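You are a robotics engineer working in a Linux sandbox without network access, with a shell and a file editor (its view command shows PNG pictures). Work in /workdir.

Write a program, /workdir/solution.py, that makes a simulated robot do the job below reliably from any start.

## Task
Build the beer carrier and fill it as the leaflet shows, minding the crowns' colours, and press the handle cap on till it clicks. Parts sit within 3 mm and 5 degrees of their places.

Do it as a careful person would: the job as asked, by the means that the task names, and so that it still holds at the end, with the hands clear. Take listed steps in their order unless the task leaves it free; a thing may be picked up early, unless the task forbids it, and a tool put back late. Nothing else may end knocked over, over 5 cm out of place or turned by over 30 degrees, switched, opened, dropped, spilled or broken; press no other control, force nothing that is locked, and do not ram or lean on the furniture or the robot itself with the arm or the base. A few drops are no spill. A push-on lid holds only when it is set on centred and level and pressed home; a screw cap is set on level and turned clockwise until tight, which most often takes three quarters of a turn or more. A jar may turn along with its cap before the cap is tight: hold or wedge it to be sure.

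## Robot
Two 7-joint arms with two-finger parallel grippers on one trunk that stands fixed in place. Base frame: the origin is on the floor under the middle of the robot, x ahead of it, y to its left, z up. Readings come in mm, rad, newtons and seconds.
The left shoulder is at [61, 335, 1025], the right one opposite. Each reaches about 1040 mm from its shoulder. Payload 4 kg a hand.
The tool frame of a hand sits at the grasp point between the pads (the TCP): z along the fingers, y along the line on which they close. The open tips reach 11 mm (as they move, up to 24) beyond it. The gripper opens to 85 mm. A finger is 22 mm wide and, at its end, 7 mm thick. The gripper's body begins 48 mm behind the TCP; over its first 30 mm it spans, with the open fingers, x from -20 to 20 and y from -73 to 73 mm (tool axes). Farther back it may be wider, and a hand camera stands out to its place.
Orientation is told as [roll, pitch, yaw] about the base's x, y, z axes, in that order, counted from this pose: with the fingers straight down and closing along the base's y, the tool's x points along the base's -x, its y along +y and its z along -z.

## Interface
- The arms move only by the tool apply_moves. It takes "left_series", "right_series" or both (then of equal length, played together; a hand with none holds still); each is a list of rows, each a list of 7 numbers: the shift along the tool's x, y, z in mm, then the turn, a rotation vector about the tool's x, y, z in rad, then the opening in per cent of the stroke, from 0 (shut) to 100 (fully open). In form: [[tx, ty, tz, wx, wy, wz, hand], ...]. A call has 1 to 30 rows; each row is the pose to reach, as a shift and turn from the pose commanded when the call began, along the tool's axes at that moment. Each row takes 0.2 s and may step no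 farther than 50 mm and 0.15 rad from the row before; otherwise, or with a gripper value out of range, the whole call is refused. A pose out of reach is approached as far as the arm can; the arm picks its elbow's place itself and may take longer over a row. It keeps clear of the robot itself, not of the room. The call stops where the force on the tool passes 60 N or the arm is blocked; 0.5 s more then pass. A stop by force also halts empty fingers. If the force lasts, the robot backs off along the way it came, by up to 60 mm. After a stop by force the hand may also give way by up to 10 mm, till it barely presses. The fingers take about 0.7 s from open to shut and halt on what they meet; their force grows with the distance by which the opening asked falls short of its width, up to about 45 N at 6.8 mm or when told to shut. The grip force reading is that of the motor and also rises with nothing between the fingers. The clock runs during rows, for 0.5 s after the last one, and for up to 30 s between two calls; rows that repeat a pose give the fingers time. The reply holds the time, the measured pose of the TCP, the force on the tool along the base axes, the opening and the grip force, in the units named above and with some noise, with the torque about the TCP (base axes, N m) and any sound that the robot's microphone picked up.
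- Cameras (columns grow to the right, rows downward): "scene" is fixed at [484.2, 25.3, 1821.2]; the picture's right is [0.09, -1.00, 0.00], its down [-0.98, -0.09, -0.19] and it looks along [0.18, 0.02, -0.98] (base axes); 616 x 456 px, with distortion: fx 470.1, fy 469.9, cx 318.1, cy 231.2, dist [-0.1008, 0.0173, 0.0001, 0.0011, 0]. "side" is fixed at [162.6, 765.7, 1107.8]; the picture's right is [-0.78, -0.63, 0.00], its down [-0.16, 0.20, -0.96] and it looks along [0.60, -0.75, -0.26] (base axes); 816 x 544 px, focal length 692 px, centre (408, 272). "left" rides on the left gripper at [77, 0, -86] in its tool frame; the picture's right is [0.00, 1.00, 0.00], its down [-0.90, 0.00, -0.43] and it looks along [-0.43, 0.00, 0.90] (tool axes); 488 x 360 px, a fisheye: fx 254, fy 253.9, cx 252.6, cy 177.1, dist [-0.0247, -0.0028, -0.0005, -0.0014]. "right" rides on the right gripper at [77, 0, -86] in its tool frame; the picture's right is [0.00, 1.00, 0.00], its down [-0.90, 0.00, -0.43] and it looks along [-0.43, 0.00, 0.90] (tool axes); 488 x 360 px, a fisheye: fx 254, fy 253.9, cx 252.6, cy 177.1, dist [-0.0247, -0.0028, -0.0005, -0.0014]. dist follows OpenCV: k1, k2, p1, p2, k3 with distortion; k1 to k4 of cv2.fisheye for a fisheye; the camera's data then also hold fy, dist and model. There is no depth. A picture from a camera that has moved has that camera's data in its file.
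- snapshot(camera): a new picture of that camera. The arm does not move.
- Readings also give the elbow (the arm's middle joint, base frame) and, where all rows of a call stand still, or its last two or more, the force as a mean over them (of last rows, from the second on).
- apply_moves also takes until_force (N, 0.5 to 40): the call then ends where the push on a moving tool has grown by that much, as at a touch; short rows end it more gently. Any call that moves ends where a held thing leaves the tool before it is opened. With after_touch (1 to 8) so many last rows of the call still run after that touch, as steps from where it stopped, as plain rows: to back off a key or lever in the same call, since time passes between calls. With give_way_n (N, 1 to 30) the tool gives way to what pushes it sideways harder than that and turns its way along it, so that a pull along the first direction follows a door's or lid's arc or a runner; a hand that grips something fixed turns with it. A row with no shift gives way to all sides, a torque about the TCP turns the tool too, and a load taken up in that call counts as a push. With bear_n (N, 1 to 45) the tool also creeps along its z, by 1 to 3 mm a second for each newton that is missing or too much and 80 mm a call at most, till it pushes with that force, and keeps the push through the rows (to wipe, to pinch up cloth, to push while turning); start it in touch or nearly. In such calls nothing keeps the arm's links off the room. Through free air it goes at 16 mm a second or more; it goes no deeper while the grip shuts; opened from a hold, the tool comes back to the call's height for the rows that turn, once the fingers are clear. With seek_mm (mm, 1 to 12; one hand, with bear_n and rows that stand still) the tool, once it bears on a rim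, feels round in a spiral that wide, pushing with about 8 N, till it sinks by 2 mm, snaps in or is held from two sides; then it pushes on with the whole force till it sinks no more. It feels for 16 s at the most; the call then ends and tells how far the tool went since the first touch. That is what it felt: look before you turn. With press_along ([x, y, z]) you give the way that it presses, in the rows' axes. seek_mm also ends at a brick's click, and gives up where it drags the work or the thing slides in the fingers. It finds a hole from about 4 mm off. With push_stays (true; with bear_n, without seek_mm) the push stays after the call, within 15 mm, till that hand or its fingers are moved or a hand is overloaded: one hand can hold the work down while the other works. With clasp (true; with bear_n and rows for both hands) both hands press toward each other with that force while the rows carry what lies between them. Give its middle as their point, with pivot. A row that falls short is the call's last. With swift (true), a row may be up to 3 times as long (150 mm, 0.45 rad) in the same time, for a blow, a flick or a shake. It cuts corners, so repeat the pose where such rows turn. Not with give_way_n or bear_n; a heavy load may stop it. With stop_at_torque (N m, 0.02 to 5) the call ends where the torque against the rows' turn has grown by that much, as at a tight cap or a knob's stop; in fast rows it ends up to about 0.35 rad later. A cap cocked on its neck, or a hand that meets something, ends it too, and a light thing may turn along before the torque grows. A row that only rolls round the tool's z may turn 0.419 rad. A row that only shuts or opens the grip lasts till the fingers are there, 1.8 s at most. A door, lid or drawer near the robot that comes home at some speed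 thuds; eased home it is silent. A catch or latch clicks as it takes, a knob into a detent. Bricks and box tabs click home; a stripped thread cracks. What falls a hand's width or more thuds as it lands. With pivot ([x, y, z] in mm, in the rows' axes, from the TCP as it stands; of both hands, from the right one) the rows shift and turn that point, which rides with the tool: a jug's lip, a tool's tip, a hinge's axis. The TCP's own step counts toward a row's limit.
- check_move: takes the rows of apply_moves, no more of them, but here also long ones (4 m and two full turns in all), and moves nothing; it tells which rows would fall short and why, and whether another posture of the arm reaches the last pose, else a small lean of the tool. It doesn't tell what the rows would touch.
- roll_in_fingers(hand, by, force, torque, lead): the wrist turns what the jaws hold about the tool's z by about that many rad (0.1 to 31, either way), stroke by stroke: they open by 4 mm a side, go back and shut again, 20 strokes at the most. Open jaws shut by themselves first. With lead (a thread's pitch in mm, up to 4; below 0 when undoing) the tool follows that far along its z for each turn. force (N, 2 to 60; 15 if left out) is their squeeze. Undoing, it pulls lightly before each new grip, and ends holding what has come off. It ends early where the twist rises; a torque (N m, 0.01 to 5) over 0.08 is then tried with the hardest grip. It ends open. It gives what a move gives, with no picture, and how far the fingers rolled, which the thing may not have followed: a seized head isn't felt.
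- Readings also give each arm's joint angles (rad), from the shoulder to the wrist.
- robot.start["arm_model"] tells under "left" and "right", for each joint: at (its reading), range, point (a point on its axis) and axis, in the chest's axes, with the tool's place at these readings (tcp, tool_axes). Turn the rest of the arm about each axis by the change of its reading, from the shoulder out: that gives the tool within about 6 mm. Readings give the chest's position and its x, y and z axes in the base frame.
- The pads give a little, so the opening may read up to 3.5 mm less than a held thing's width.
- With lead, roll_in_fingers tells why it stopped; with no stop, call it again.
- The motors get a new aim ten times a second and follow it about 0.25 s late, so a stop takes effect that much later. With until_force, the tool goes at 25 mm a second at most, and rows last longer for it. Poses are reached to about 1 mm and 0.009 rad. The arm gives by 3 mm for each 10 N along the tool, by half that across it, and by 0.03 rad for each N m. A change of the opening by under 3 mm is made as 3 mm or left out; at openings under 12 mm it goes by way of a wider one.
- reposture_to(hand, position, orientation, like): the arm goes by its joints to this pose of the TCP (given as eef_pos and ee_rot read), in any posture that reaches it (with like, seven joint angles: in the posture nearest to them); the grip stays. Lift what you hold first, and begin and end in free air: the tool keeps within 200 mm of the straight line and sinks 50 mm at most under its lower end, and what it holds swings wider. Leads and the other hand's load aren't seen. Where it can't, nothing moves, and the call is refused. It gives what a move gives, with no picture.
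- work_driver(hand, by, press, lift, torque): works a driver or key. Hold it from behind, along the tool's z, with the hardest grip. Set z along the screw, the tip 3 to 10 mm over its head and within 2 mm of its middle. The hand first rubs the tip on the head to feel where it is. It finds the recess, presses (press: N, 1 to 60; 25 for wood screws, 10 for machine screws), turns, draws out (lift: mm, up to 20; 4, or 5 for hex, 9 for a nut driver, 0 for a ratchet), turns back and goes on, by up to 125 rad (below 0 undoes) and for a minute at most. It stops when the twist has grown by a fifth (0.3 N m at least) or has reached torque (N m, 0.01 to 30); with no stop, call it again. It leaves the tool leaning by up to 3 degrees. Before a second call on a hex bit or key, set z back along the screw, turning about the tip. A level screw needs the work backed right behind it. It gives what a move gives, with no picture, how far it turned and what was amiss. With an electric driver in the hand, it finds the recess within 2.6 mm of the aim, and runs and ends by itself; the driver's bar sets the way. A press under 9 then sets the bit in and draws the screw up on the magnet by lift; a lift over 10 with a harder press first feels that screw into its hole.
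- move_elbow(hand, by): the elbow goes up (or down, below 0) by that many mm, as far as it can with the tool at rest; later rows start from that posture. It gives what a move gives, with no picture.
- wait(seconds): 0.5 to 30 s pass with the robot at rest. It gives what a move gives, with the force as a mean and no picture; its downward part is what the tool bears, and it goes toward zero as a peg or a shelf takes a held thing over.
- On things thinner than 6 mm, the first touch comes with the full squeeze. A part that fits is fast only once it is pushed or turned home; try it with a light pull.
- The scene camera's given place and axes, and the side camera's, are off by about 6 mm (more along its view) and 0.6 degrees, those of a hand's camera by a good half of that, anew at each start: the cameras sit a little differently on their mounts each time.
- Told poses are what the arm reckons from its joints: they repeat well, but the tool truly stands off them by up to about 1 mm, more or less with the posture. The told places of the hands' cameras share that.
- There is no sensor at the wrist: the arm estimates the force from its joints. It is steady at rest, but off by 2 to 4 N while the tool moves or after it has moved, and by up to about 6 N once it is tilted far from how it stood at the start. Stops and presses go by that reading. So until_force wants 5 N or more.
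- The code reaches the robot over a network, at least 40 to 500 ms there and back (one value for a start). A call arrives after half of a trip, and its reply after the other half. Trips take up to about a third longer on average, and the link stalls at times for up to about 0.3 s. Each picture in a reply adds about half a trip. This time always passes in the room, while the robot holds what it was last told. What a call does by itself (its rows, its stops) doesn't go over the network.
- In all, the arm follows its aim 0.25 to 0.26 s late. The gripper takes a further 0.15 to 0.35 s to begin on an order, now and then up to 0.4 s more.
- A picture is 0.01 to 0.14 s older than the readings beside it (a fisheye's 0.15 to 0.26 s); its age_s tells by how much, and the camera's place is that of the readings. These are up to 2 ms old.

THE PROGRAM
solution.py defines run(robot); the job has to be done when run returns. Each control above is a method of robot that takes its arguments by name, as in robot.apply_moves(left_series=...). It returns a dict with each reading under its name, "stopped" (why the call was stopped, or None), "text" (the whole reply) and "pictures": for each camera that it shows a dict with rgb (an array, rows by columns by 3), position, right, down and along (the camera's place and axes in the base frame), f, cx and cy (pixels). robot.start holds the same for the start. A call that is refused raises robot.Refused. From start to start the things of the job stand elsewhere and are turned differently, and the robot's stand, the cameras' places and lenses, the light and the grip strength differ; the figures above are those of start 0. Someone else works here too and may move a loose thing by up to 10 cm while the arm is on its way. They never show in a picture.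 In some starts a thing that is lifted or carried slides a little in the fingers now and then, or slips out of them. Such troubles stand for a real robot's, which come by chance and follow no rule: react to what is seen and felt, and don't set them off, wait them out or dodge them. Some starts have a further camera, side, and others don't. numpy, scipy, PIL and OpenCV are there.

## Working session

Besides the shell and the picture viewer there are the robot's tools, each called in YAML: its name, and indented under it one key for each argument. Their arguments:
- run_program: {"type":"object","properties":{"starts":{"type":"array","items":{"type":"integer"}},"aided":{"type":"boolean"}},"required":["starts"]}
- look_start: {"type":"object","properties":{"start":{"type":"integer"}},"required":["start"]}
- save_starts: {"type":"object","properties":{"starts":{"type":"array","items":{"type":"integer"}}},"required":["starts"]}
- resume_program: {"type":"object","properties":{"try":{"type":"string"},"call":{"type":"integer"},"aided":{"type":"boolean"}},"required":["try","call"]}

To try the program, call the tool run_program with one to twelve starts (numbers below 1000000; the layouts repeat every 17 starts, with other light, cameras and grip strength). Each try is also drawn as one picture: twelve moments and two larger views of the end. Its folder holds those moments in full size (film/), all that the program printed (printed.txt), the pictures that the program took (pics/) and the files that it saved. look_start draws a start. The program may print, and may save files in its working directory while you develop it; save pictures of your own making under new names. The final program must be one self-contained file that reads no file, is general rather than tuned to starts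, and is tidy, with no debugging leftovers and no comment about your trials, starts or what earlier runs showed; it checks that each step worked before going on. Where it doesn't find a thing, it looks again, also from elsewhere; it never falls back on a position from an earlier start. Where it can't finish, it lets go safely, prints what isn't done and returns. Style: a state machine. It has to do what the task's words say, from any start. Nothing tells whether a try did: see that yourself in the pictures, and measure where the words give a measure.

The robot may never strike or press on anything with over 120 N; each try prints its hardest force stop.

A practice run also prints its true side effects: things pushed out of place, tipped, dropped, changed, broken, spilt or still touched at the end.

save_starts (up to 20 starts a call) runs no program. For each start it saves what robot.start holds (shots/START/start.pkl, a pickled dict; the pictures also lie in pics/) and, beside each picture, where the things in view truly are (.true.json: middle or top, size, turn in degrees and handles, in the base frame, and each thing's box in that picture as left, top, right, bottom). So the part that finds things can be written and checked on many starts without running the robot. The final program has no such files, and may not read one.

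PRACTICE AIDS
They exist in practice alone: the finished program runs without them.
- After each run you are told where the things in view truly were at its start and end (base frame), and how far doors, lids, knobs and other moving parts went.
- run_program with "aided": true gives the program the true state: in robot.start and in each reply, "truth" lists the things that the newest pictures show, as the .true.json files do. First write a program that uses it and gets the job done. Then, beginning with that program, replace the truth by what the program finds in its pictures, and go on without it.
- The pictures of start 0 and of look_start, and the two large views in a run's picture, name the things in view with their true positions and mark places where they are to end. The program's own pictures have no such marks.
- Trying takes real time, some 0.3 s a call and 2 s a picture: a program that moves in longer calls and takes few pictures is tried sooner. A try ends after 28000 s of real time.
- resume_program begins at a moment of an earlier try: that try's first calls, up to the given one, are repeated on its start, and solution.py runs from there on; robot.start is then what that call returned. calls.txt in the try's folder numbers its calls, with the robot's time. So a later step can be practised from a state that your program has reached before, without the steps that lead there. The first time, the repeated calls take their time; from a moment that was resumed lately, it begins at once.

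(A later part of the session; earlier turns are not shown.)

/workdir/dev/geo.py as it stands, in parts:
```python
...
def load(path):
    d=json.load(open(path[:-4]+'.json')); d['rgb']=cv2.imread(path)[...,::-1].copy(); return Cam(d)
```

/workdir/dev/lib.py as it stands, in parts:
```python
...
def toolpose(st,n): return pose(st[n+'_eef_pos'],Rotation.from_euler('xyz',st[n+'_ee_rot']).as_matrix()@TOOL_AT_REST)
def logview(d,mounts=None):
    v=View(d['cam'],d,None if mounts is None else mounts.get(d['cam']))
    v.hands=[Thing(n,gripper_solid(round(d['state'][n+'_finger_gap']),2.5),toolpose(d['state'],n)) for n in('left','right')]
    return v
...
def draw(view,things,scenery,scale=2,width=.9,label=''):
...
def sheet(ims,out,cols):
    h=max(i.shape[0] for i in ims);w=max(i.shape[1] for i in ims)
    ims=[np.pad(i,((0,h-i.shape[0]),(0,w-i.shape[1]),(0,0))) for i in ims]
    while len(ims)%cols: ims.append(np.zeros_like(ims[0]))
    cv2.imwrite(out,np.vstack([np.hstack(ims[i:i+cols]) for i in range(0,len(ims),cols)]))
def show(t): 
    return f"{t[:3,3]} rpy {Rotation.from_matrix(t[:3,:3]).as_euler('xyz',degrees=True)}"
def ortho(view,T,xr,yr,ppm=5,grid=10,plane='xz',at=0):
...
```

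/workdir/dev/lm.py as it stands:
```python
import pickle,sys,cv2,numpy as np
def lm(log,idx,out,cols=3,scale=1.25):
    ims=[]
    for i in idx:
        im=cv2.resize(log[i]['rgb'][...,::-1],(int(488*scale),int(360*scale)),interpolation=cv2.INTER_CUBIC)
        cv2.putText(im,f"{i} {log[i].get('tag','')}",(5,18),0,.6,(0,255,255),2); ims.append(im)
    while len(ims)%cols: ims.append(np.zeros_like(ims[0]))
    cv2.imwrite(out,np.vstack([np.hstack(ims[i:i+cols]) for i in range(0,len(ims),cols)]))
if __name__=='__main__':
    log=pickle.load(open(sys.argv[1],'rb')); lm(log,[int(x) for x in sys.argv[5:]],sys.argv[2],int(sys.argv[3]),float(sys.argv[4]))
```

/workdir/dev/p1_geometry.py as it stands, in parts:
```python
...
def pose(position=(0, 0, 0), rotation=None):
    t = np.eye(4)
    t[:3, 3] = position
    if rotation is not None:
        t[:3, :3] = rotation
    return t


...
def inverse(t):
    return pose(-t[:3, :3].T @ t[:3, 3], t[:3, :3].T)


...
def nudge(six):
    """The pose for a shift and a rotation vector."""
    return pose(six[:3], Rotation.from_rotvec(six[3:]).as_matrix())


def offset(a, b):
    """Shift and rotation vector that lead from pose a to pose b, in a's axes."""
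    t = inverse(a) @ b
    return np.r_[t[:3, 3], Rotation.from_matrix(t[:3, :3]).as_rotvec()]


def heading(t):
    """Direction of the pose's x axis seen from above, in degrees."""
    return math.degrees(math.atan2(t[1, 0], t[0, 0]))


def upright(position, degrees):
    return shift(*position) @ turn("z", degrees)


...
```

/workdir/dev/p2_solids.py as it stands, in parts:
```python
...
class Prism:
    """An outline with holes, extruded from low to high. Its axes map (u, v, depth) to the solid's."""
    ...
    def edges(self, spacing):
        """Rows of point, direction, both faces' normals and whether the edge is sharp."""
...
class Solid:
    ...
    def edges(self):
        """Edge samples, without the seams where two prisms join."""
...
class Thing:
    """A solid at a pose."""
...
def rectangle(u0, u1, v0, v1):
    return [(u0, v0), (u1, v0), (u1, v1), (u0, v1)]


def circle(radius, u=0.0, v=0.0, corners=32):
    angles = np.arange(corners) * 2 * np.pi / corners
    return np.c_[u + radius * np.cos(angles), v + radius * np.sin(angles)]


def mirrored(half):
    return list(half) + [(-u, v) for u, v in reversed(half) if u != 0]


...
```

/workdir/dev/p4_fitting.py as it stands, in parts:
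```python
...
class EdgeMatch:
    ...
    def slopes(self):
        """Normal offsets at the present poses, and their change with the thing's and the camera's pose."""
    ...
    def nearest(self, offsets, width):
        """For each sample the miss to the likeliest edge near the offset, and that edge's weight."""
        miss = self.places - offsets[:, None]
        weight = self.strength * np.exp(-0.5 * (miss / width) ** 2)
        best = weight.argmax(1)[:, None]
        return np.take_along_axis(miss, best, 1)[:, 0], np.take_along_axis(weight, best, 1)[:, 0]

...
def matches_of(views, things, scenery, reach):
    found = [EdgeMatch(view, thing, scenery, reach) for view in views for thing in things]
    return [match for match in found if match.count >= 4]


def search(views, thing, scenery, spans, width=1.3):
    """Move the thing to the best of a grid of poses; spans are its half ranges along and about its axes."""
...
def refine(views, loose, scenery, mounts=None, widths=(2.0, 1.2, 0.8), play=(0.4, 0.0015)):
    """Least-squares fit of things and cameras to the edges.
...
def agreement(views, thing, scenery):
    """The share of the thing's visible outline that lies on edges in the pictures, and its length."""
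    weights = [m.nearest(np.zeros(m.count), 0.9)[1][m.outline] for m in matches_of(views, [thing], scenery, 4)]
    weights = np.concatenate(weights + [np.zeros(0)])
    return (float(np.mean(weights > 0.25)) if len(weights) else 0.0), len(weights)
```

View /workdir/v/a.png

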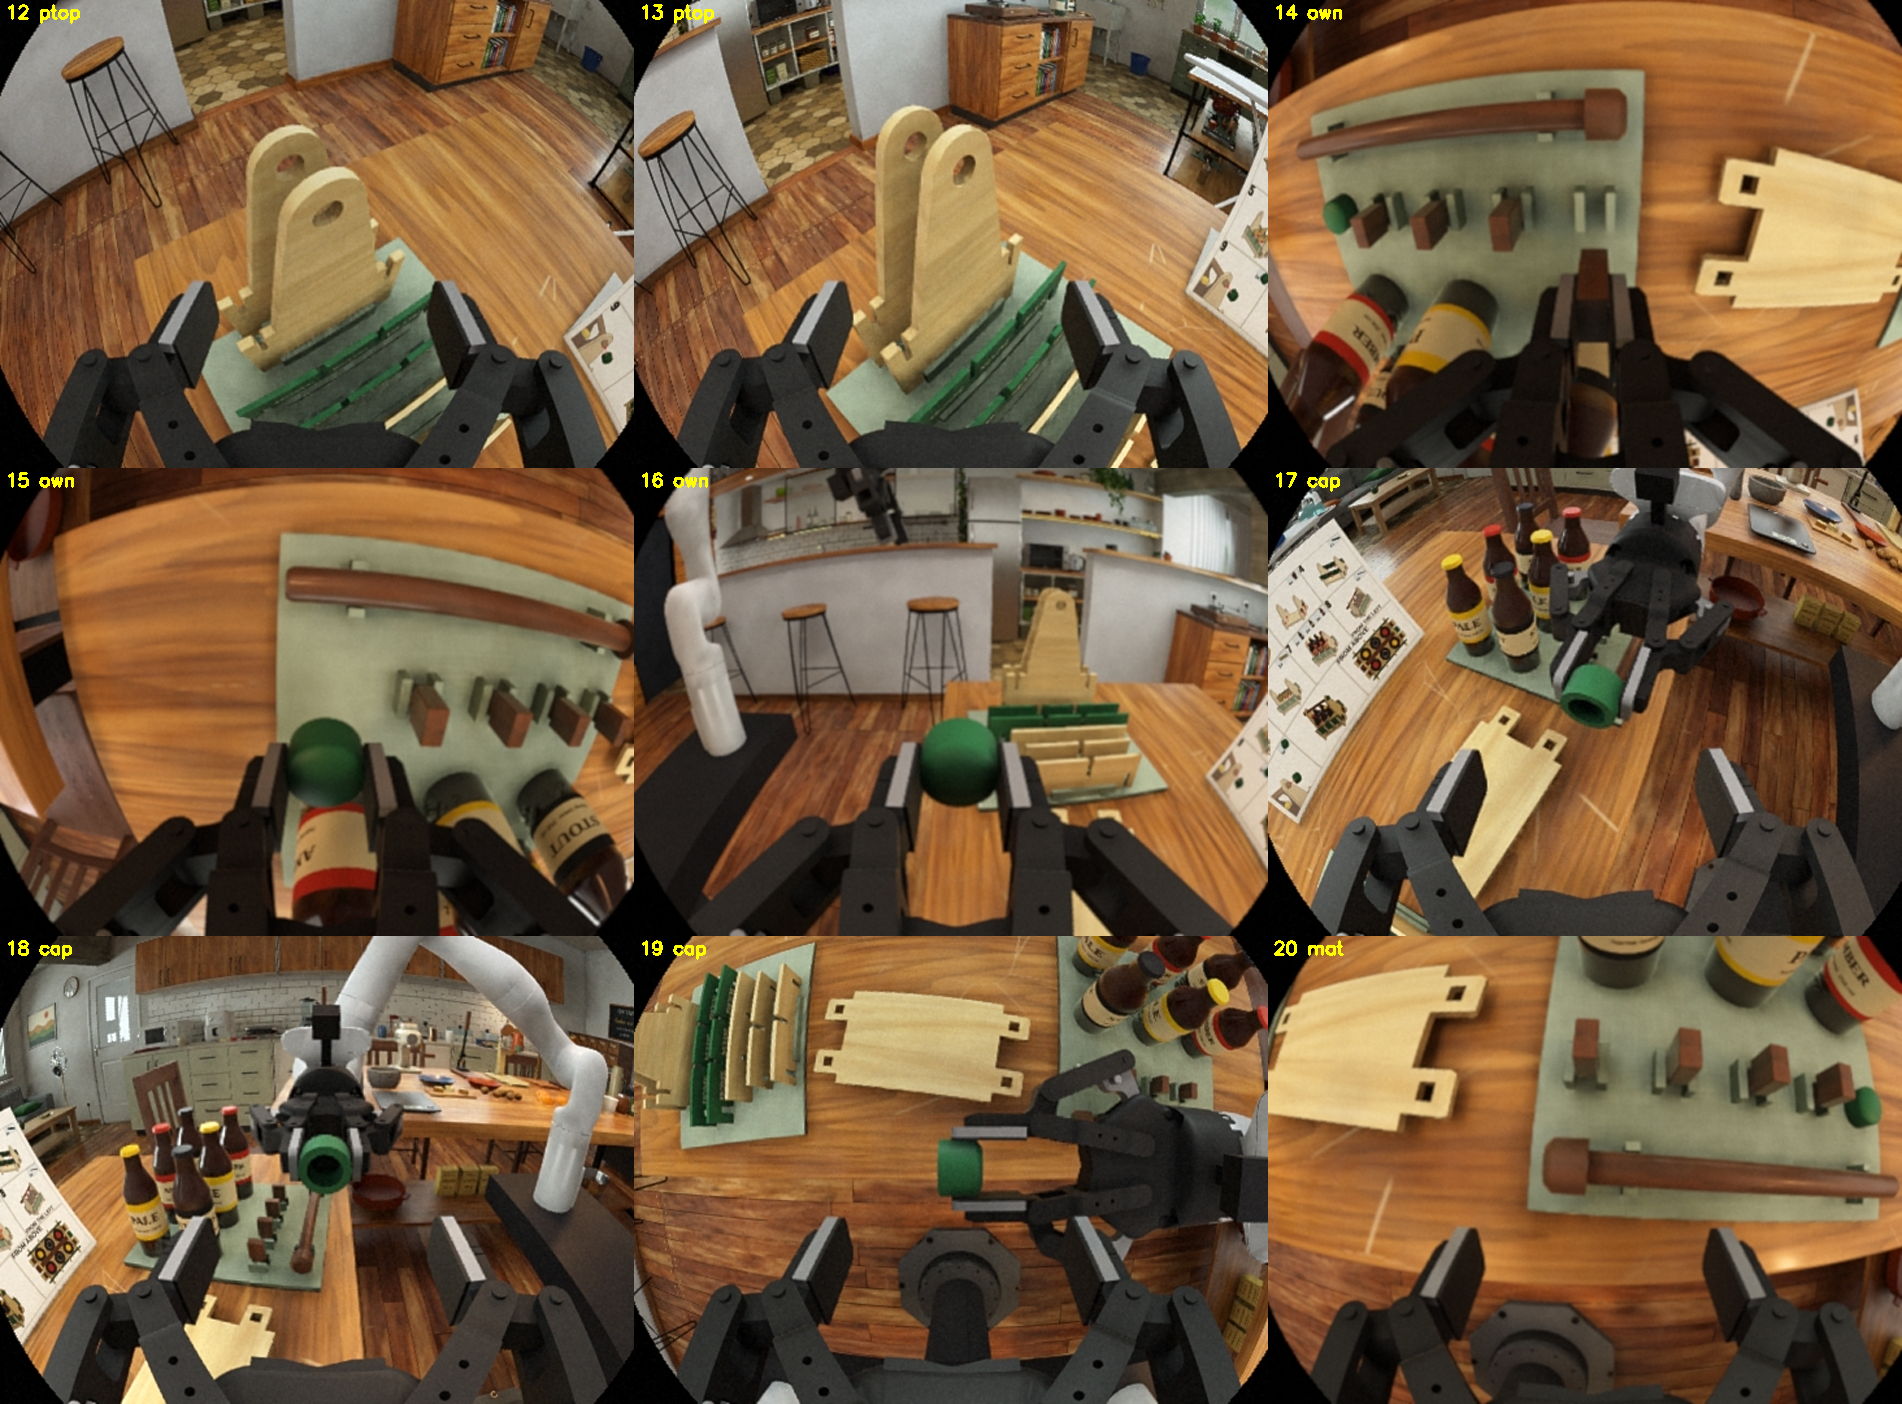

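View /workdir/v/b.png

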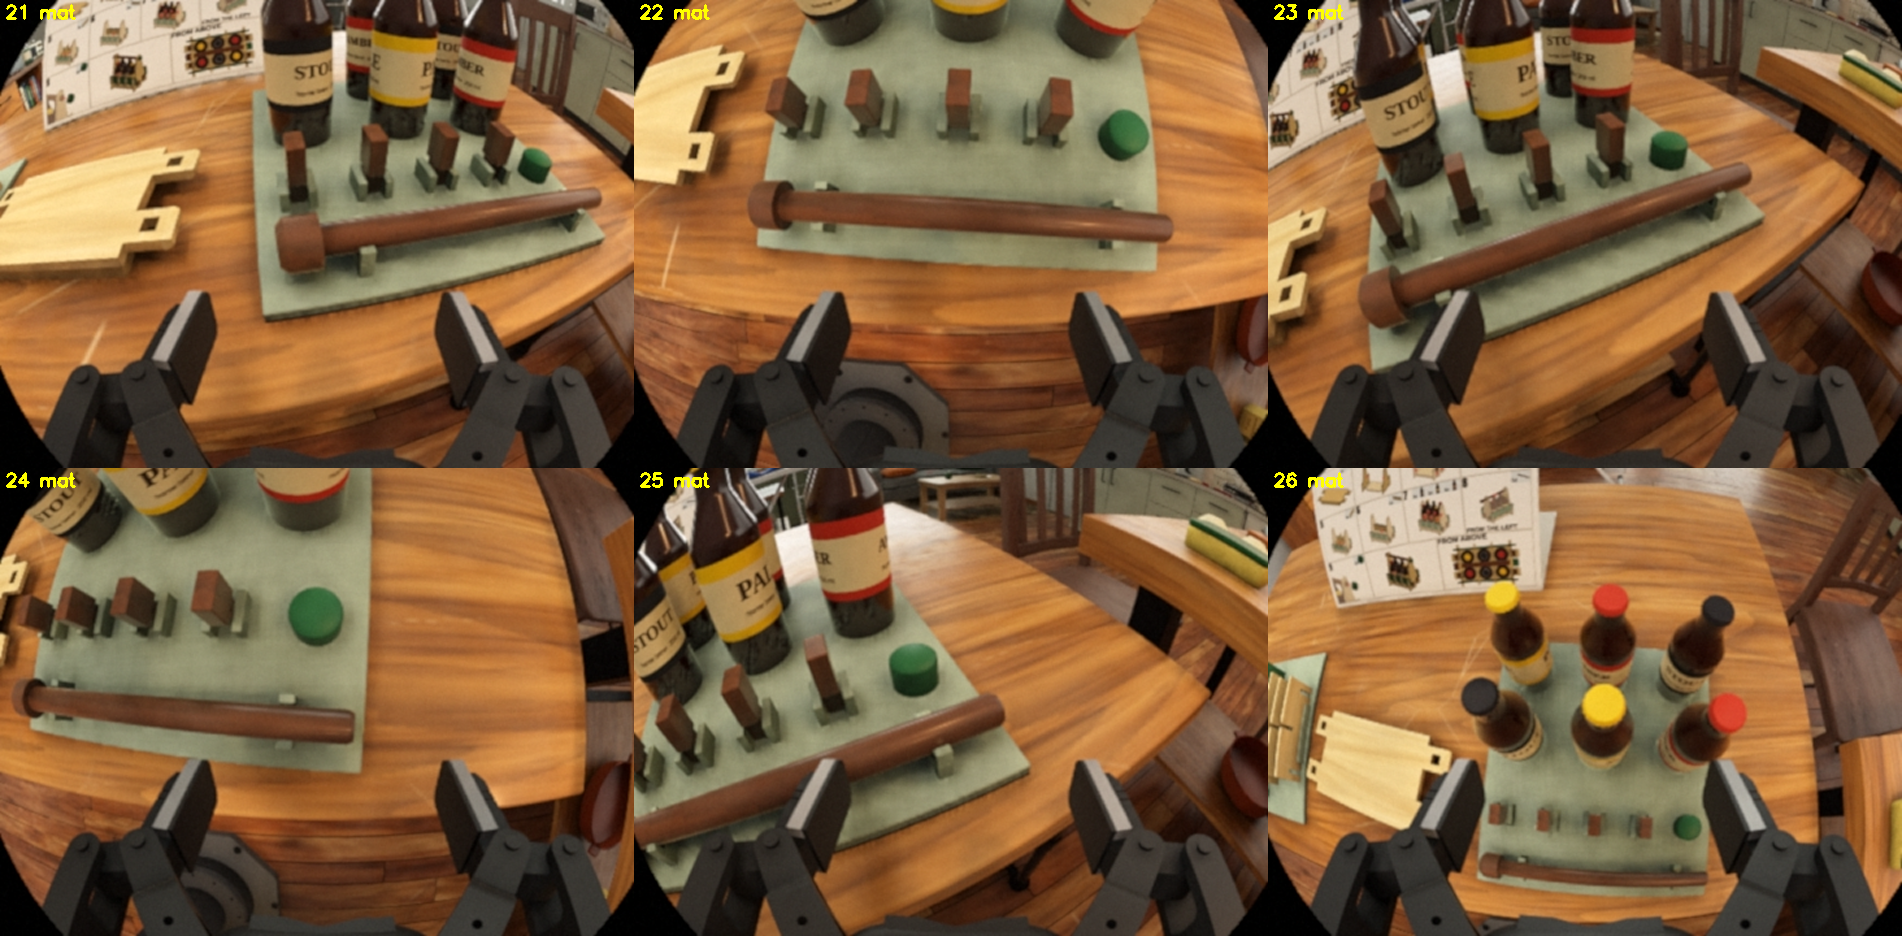

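```bash
cd /workdir; cat dev/t1.py dev/t2.py dev/t3.py; cat > dev/m1.py <<'E'
from lib import *
log=pickle.load(open('/workdir/runs/005_start0/log.pkl','rb'))
mounts=pickle.load(open('/workdir/dev/mounts0.pkl','rb'))
for k in mounts: print(k,show(mounts[k]))
views=[logview(d,mounts) for d in log[:12]]
fl=Thing('floor',FLOOR,upright((673,41,740),-99))
import time;t=time.time()
cov=refine(views,{fl:(fl.pose.copy(),[5,5,.3,.002,.002,.1])},[],mounts,widths=(3,2,1.2,.8,.8))
print(time.time()-t,show(fl.pose),np.sqrt(np.diag(cov))[:6],np.sqrt(np.diag(cov))[-12:])
for k in mounts: print(k,show(mounts[k]))
for v in views: print(v.name,offset(v.told@mounts[v.name],v.pose)*[1,1,1,1000,1000,1000],agreement([v],fl,[]))
pickle.dump(mounts,open('/workdir/dev/mounts5.pkl','wb'))
E
cd dev; python3 m1.py
```

```text
from lib import *
import time
P='../runs/002_start0/pics/'
mounts={'left':np.eye(4),'right':np.eye(4)}
views=[pngview(P+f'{i:03d}_left.png') for i in (14,16,19,21,23,26,33,35,38)]+[pngview(P+f'{i:03d}_right.png') for i in (43,45,55)]
f=Thing('floor',FLOOR,upright((673,41,740),-99))
print(len(FLOOR.edges))
t=time.time()
exp=f.pose.copy()
refine(views,{f:(exp,[20,20,.3,.001,.001,.2])},[f],mounts,widths=(5,3,2,1.2,.8))
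print(time.time()-t,show(f.pose))
for n in mounts: print(n,offset(np.eye(4),mounts[n])*[1,1,1,57.3,57.3,57.3])
for v in views: print(v.name,agreement([v],f,[f]),offset(v.told@mounts[v.name],v.pose)*[1,1,1,57.3,57.3,57.3])
sheet([draw(views[i],[f],[f]) for i in (2,3,8,10)],'../v/a.png',2)
from lib import *
ims=[]
for s,n,pl in((9,'right','xz'),(12,'right','xz'),(6,'left','xz')):
    st=pickle.load(open(f'../shots/{s}/start.pkl','rb')); v=View('side',st['pictures']['side'])
    v.image=255*(v.image/255)**.6
    T=toolpose(st,n); print(apply(inverse(T),v.pose[:3,3]))
    ims.append(ortho(v,T@turn('x',180),(-90,130),(-30,220),2.8,20,pl))
sheet(ims,'../v/a.png',3)
from lib import *
log=pickle.load(open('../runs/004_start0/log.pkl','rb'))
mounts={'left':np.eye(4),'right':np.eye(4)}
for i in range(20): print(i,[ (t['centre'],t['yaw']) for t in log[i]['truth'] if t['name']=='carrier floor'],end=' ')
views=[logview(log[i]) for i in range(6,20)]
f=Thing('floor',FLOOR,upright((670,-3,740),-83))
refine(views,{f:(f.pose.copy(),[20,20,.3,.001,.001,.2])},[f],mounts,widths=(5,3,2,1.2,.8))
print(show(f.pose))
for n in mounts: print(n,offset(np.eye(4),mounts[n])*[1,1,1,57.3,57.3,57.3])
for v in views: print(v.name,agreement([v],f,[f]),offset(v.told@mounts[v.name],v.pose)*[1,1,1,57.3,57.3,57.3])
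pickle.dump(mounts,open('mounts0.pkl','wb'))
P='../runs/002_start0/pics/'
ims=[ortho(pngview(P+'030_left.png',mounts),upright((705,336,740),2.7),(-170,170),(-160,160),2.7,20,'xy',9),
 ortho(pngview(P+'055_right.png',mounts),upright((690,-272,740),-3.7),(-170,170),(-160,160),2.7,20,'xy',9)]
sheet(ims,'../v/a.png',2)
left [ 1.85  0.27 -0.22] rpy [-0.05  0.26  0.1 ]
right [ 1.01 -2.97  5.43] rpy [-0.3   0.02 -0.13]
0.6679139137268066 [672.68  40.27 740.13] rpy [ -0.18  -0.05 -98.72] [0.17 0.19 0.24 0.   0.   0.  ] [0.32 0.3  0.3  0.   0.   0.   0.32 0.28 0.3  0.   0.   0.  ]
left [ 3.31  0.33 -0.92] rpy [-0.02 -0.16  0.16]
right [ 1.75 -2.69  4.57] rpy [-0.24 -0.14  0.01]
left [-0.06 -0.26 -0.15  0.65 -0.36 -0.03] (0.9298245614035088, 228)
left [-0.37  0.22  0.04 -0.57 -2.47  0.92] (0.9343065693430657, 274)
left [ 0.43 -0.09 -0.1   0.32  0.83  0.  ] (0.921146953405018, 279)
left [ 0.23  0.08  0.08 -1.31  0.09  0.37] (0.7933333333333333, 300)
left [ 0.04  0.2  -0.54  0.41  2.38 -0.69] (0.9187279151943463, 283)
left [-0.22 -0.14  0.65  0.48 -0.65 -0.39] (0.8098591549295775, 284)
right [ 0.14  0.19  0.42 -1.19  0.28  0.32] (0.927710843373494, 249)
right [-0.54  0.08 -0.02 -0.51 -0.81  0.37] (0.9027237354085603, 257)
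right [ 0.34 -0.11  0.34 -0.13  1.71 -0.22] (0.9518518518518518, 270)
right [-0.28 -0.15 -0.12  0.44 -2.07  0.6 ] (0.7737704918032787, 305)
right [ 0.23 -0.14 -0.6   1.37  0.55 -0.85] (0.8871951219512195, 328)
right [ 0.13  0.07  0.06 -0.23  0.18 -0.21] (0.7684563758389261, 298)
```

```bash
cd /workdir/dev; cat > m2.py <<'E'
from lib import *
log=pickle.load(open('/workdir/runs/005_start0/log.pkl','rb'))
l3=pickle.load(open('/workdir/runs/003_start0/log.pkl','rb'))
mounts=pickle.load(open('/workdir/dev/mounts5.pkl','rb'))
views=[logview(log[i],mounts) for i in (12,13)]
p1=Thing('p1',PANEL,upright((702,417,749),2.7));p2=Thing('p2',PANEL,upright((700,459,749),2.7))
refine(views,{p:(p.pose.copy(),[1,1,.3,.003,.002,.02]) for p in(p1,p2)},[p1,p2],widths=(2,1.2,.8,.8))
print(show(p1.pose),show(p2.pose))
ims=[ortho(v,p1.pose,(-95,95),(-5,255),3.5,10,'xz',-4.5) for v in views]
sheet(ims,'../v/a.png',2)
print(l3[16].keys())
E
python3 m2.py; cd ..; python3 dev/lm.py runs/003_start0/log.pkl v/b.png 3 1.3 15 16 17 18 19 20
```

```text
[702.08 417.76 748.9 ] rpy [ 0.31 -0.11  2.57] [700.3  459.64 748.51] rpy [ 0.37 -0.27  2.32]
dict_keys(['position', 'right', 'down', 'along', 'f', 'cx', 'cy', 'fy', 'dist', 'model', 'age_s', 'rgb', 'tag', 'cam', 'state'])
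```

View /workdir/v/a.png

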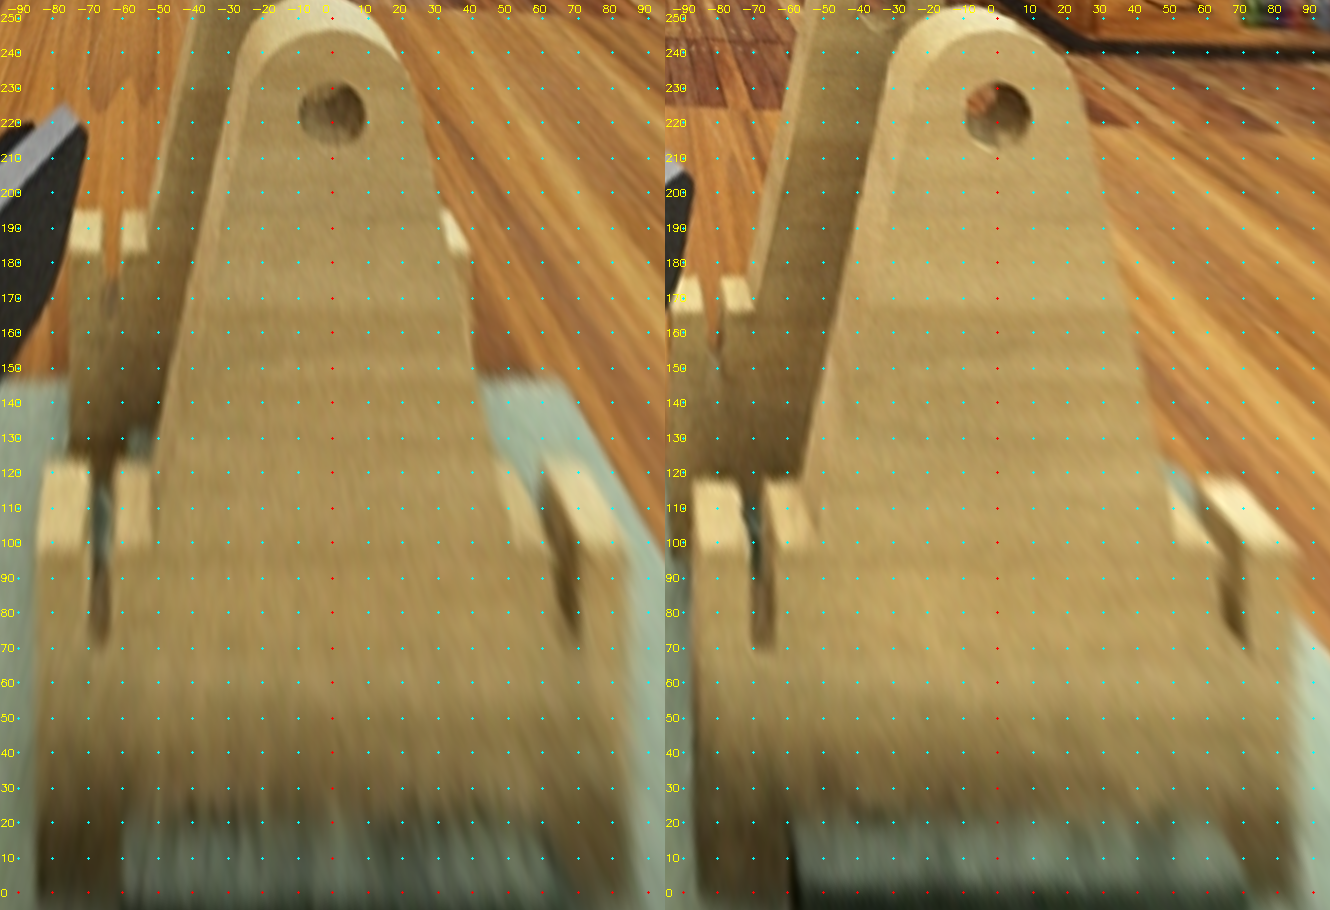

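View /workdir/v/b.png

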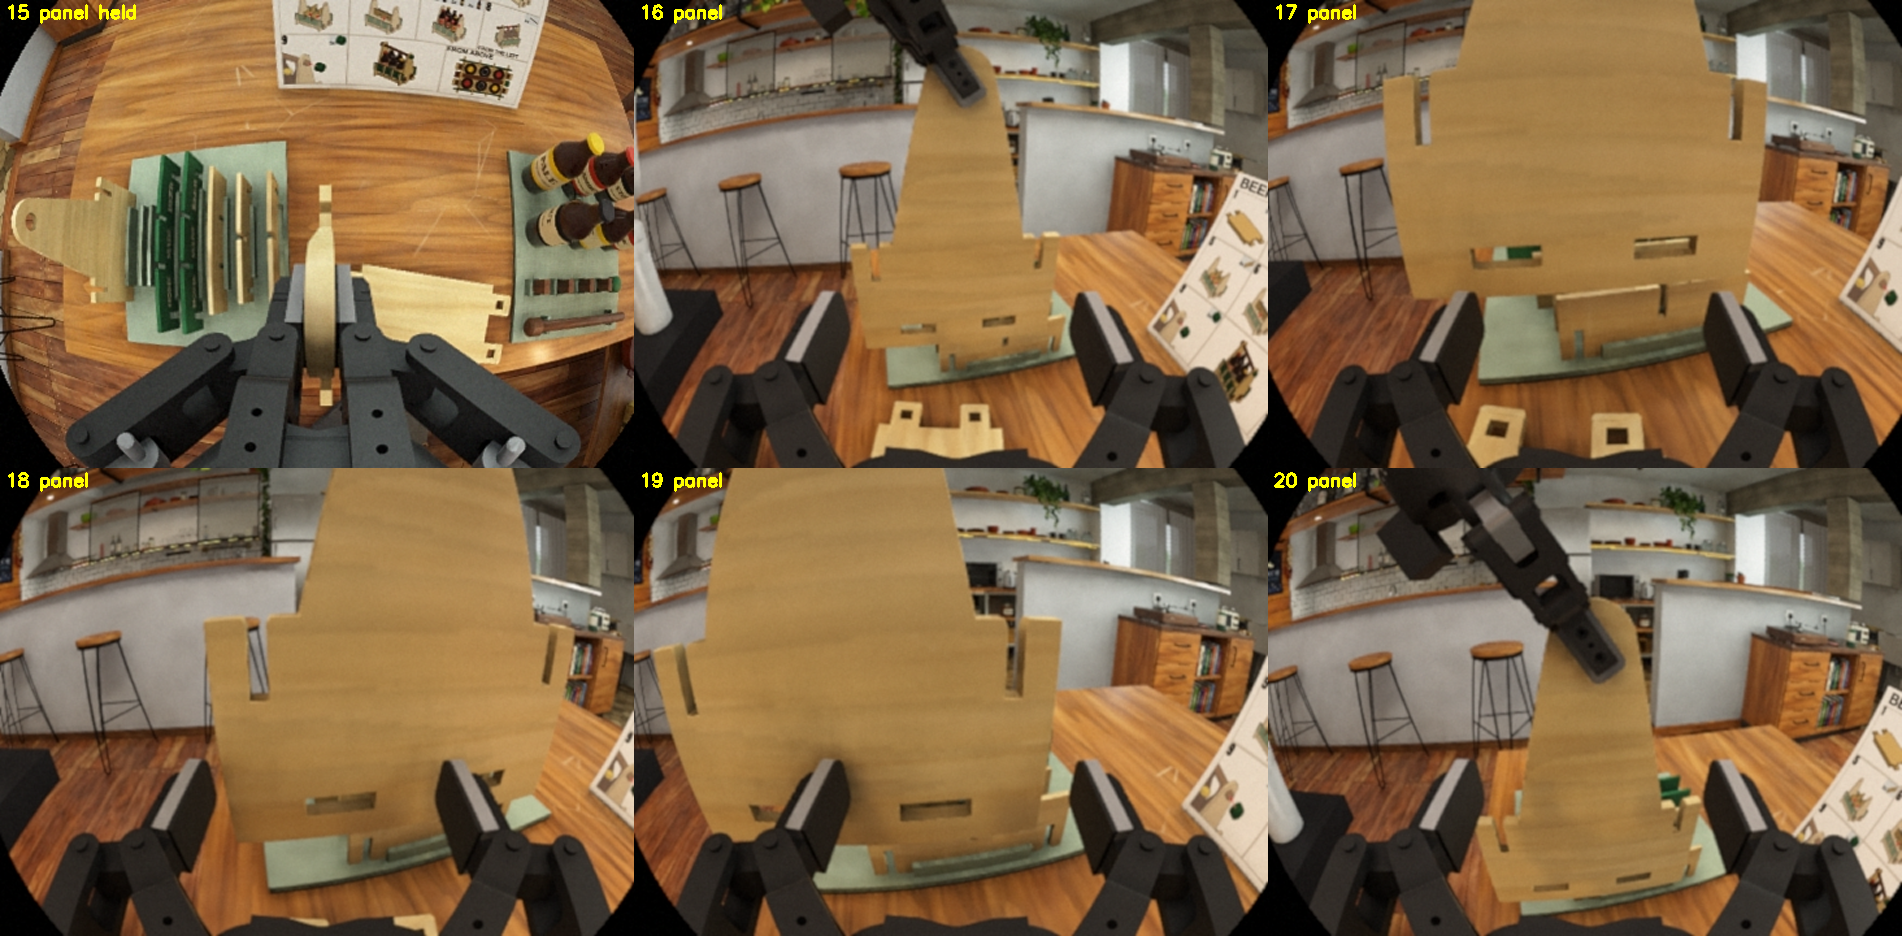

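```bash
cd /workdir/dev; cat > pfit.py <<'E'
from lib import *
from scipy.spatial import cKDTree
def pfit(views,loose,scenery,builders,P,free,widths=(2,1.5,1.2,.8,.8,.8),play=(.5,.002),prior=3):
    """builders: thing -> function(P) -> Solid"""
    things=list(loose); slot={k:6*i for i,k in enumerate(things+list(views))}; n0=6*len(slot); N=n0+len(free)
    slack={v:np.zeros(6) for v in views}; base={v:v.pose for v in views}; P0=dict(P)
    for width in widths:
        cache={}
        for th,b in builders.items():
            if b not in cache:
                s=b(P); d=[]
                for k in free:
                    Q=dict(P); Q[k]+=1e-3; e=b(Q).edges
                    i=cKDTree(e[:,:12]).query(s.edges[:,:12]); dd=(e[i[1],:3]-s.edges[:,:3])/1e-3; dd[i[0]>.02]=0
                    d.append(dd)
                cache[b]=(s,np.stack(d,-1),cKDTree(s.edges[:,:12]))
            th.solid=cache[b][0]
        ms=matches_of(views,things,scenery,math.ceil(2*width+2))
        A=np.zeros((N,N));r=np.zeros(N)
        def ex(i,miss,sp):
            f=1/np.maximum(sp,1e-5)**2; idx=np.arange(i,i+len(miss)); A[idx,idx]+=f; r[idx]+=f*miss
        for th,(e,sp) in loose.items(): ex(slot[th],offset(th.pose,e),np.array(sp,float))
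        for v in views: ex(slot[v],-slack[v],np.repeat(play,3))
        ex(n0,np.array([P0[k]-P[k] for k in free]),np.full(len(free),float(prior)))
        for m in ms:
            off,bt,bc=m.slopes(); miss,w=m.nearest(off,width)
            if m.thing in builders:
                s,d,tree=cache[builders[m.thing]]; bp=np.einsum('ni,nik->nk',bt[:,:3],d[tree.query(m.rows[:,:12])[1]])
            else: bp=np.zeros((m.count,len(free)))
            J=np.hstack([bt,bc,bp]); idx=np.r_[slot[m.thing]+np.arange(6),slot[m.view]+np.arange(6),n0+np.arange(len(free))]
            W=J.T*w/.49; A[np.ix_(idx,idx)]+=W@J; r[idx]+=W@miss
        st=np.linalg.solve(A,r)
        for th in things: th.pose=th.pose@nudge(st[slot[th]:][:6])
        for v in views: slack[v]+=st[slot[v]:][:6]; v.pose=base[v]@nudge(slack[v])
        for i,k in enumerate(free): P[k]+=st[n0+i]
    sd=np.sqrt(np.diag(np.linalg.inv(A)))[n0:]
    print('  '.join(f'{k}={P[k]:.2f}±{s:.2f}' for k,s in zip(free,sd)))
    for th,b in builders.items(): th.solid=b(P)
    return P
E
cat > m3.py <<'E'
from pfit import *
log=pickle.load(open('/workdir/runs/005_start0/log.pkl','rb'))
l3=pickle.load(open('/workdir/runs/003_start0/log.pkl','rb'))
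mounts=pickle.load(open('/workdir/dev/mounts5.pkl','rb'))
def panel(P):
    R=P['R'];zc=P['H']-R
    d=np.array([P['neck'],P['sh']-zc]); a0=math.atan2(d[1],d[0])+math.acos(R/np.linalg.norm(d))
    crown=[(R*math.cos(a),zc+R*math.sin(a)) for a in np.linspace(a0,np.pi/2,8)]
    sx,sw=P['sx'],P['sw']/2
    half=[(P['W']/2,0),(P['W']/2,P['sh']),(sx+sw,P['sh']),(sx+sw,P['sb']),(sx-sw,P['sb']),(sx-sw,P['sh']),(P['neck'],P['sh'])]+crown[:-1]+[(0,P['H'])]
    holes=[rectangle(s*P['mx']-P['mw']/2,s*P['mx']+P['mw']/2,P['mz']-P['mh']/2,P['mz']+P['mh']/2) for s in(1,-1)]
    return Solid([Prism(mirrored(half),-4.5,4.5,ALONG_Y,holes+[circle(P['hr'],0,P['hz'])])],spacing=2.5)
P=dict(R=25,H=247,neck=52,sh=99,sx=67.5,sw=7.2,sb=69,W=170,mx=36,mw=31.2,mz=19.5,mh=10.2,hr=9.5,hz=222)
views=[logview(l3[i],mounts) for i in range(16,21)]
T=toolpose(l3[16]['state'],'left'); print(show(T))
p=Thing('p',panel(P),upright(T[:3,3]-[0,0,221],heading(T)+180)); print(show(p.pose))
search(views,p,[p],[8,3,10,0,.05,0]); print(show(p.pose))
refine(views,{p:(p.pose.copy(),[5,5,5,.03,.05,.05])},[p],widths=(3,2,1.2,.8))
pfit(views,{p:(p.pose.copy(),[5,5,5,.03,.05,.05])},[p],{p:panel},P,['neck','sh','sx','sw','sb','mx','mw','mz','mh','W'])
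print(show(p.pose),show(inverse(T)@p.pose))
ims=[draw(v,[p],[p]) for v in views[:2]]
views=[logview(log[i],mounts) for i in (12,13)]
p1=Thing('p1',PANEL,upright((702,417,749),2.7));p2=Thing('p2',PANEL,upright((700,459,749),2.7))
pfit(views,{p:(p.pose.copy(),[1,1,.3,.003,.002,.02]) for p in(p1,p2)},[p1,p2],{p1:panel,p2:panel},P,['R','H','hr','hz','neck'])
sheet(ims+[draw(v,[p1,p2],[p1,p2]) for v in views],'../v/a.png',2)
E
python3 m3.py
```

```text
[ 639.5  149.6 1079.6] rpy [-179.83  -34.72   -0.26]
[639.5 149.6 858.6] rpy [  0.     0.   179.74]
[642.17 150.59 853.6 ] rpy [  0.    -0.72 179.74]
neck=52.38±0.10  sh=99.90±0.16  sx=67.30±0.08  sw=6.82±0.07  sb=70.27±0.15  mx=36.20±0.07  mw=31.15±0.11  mz=19.56±0.09  mh=9.95±0.09  W=170.35±0.20
[643.02 151.1  853.37] rpy [ -0.1   -0.45 180.  ] [-125.97   -0.95  187.95] rpy [179.93  35.17 179.8 ]
R=24.88±0.10  H=247.24±0.21  hr=9.42±0.06  hz=222.42±0.22  neck=52.03±0.10
```

View /workdir/v/a.png

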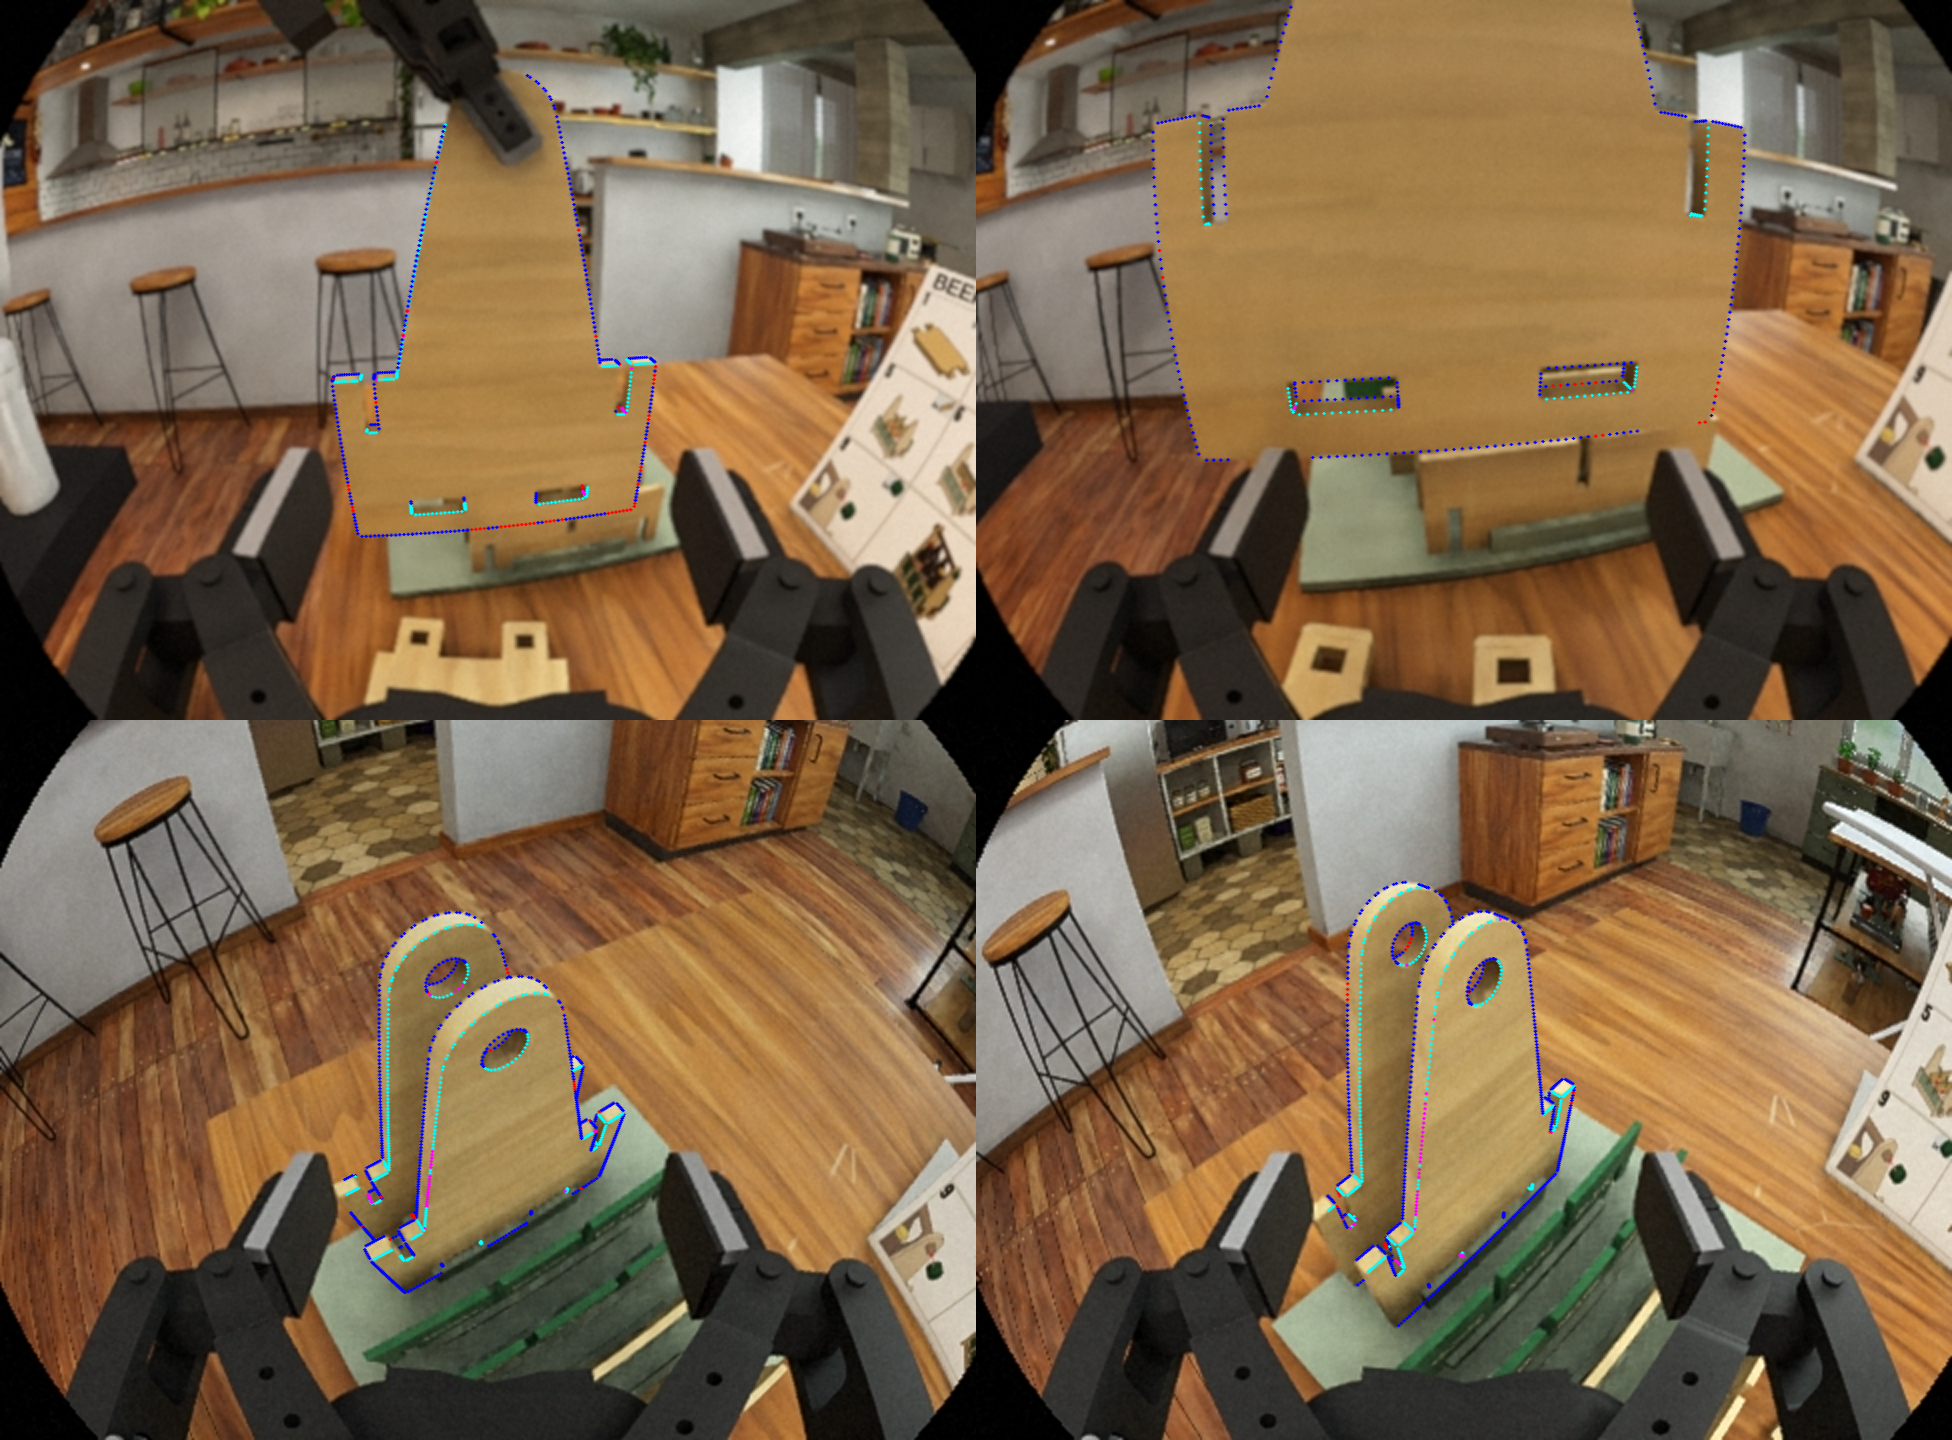

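```bash
cd /workdir/dev; cat > m4.py <<'E'
from lib import *
log=pickle.load(open('/workdir/runs/005_start0/log.pkl','rb'))
def crop(i,x,y,w,h,s,g=.75):
    im=log[i]['rgb'][y:y+h,x:x+w,::-1].astype(np.float32)
    return (255*np.clip(cv2.resize(im,None,fx=s,fy=s,interpolation=cv2.INTER_CUBIC)/255,0,1)**g).astype(np.uint8)
sheet([crop(21,200,80,140,140,4.5),crop(23,50,90,160,140,4),crop(25,30,110,150,130,4.2),crop(17,200,130,100,100,6),crop(18,200,130,100,100,6),crop(19,210,130,100,100,6),crop(25,190,110,120,140,4.5),crop(14,200,130,100,120,5),crop(17,120,20,150,150,4)],'../v/a.png',3)
E
python3 m4.py
```

```text
(no output)
```

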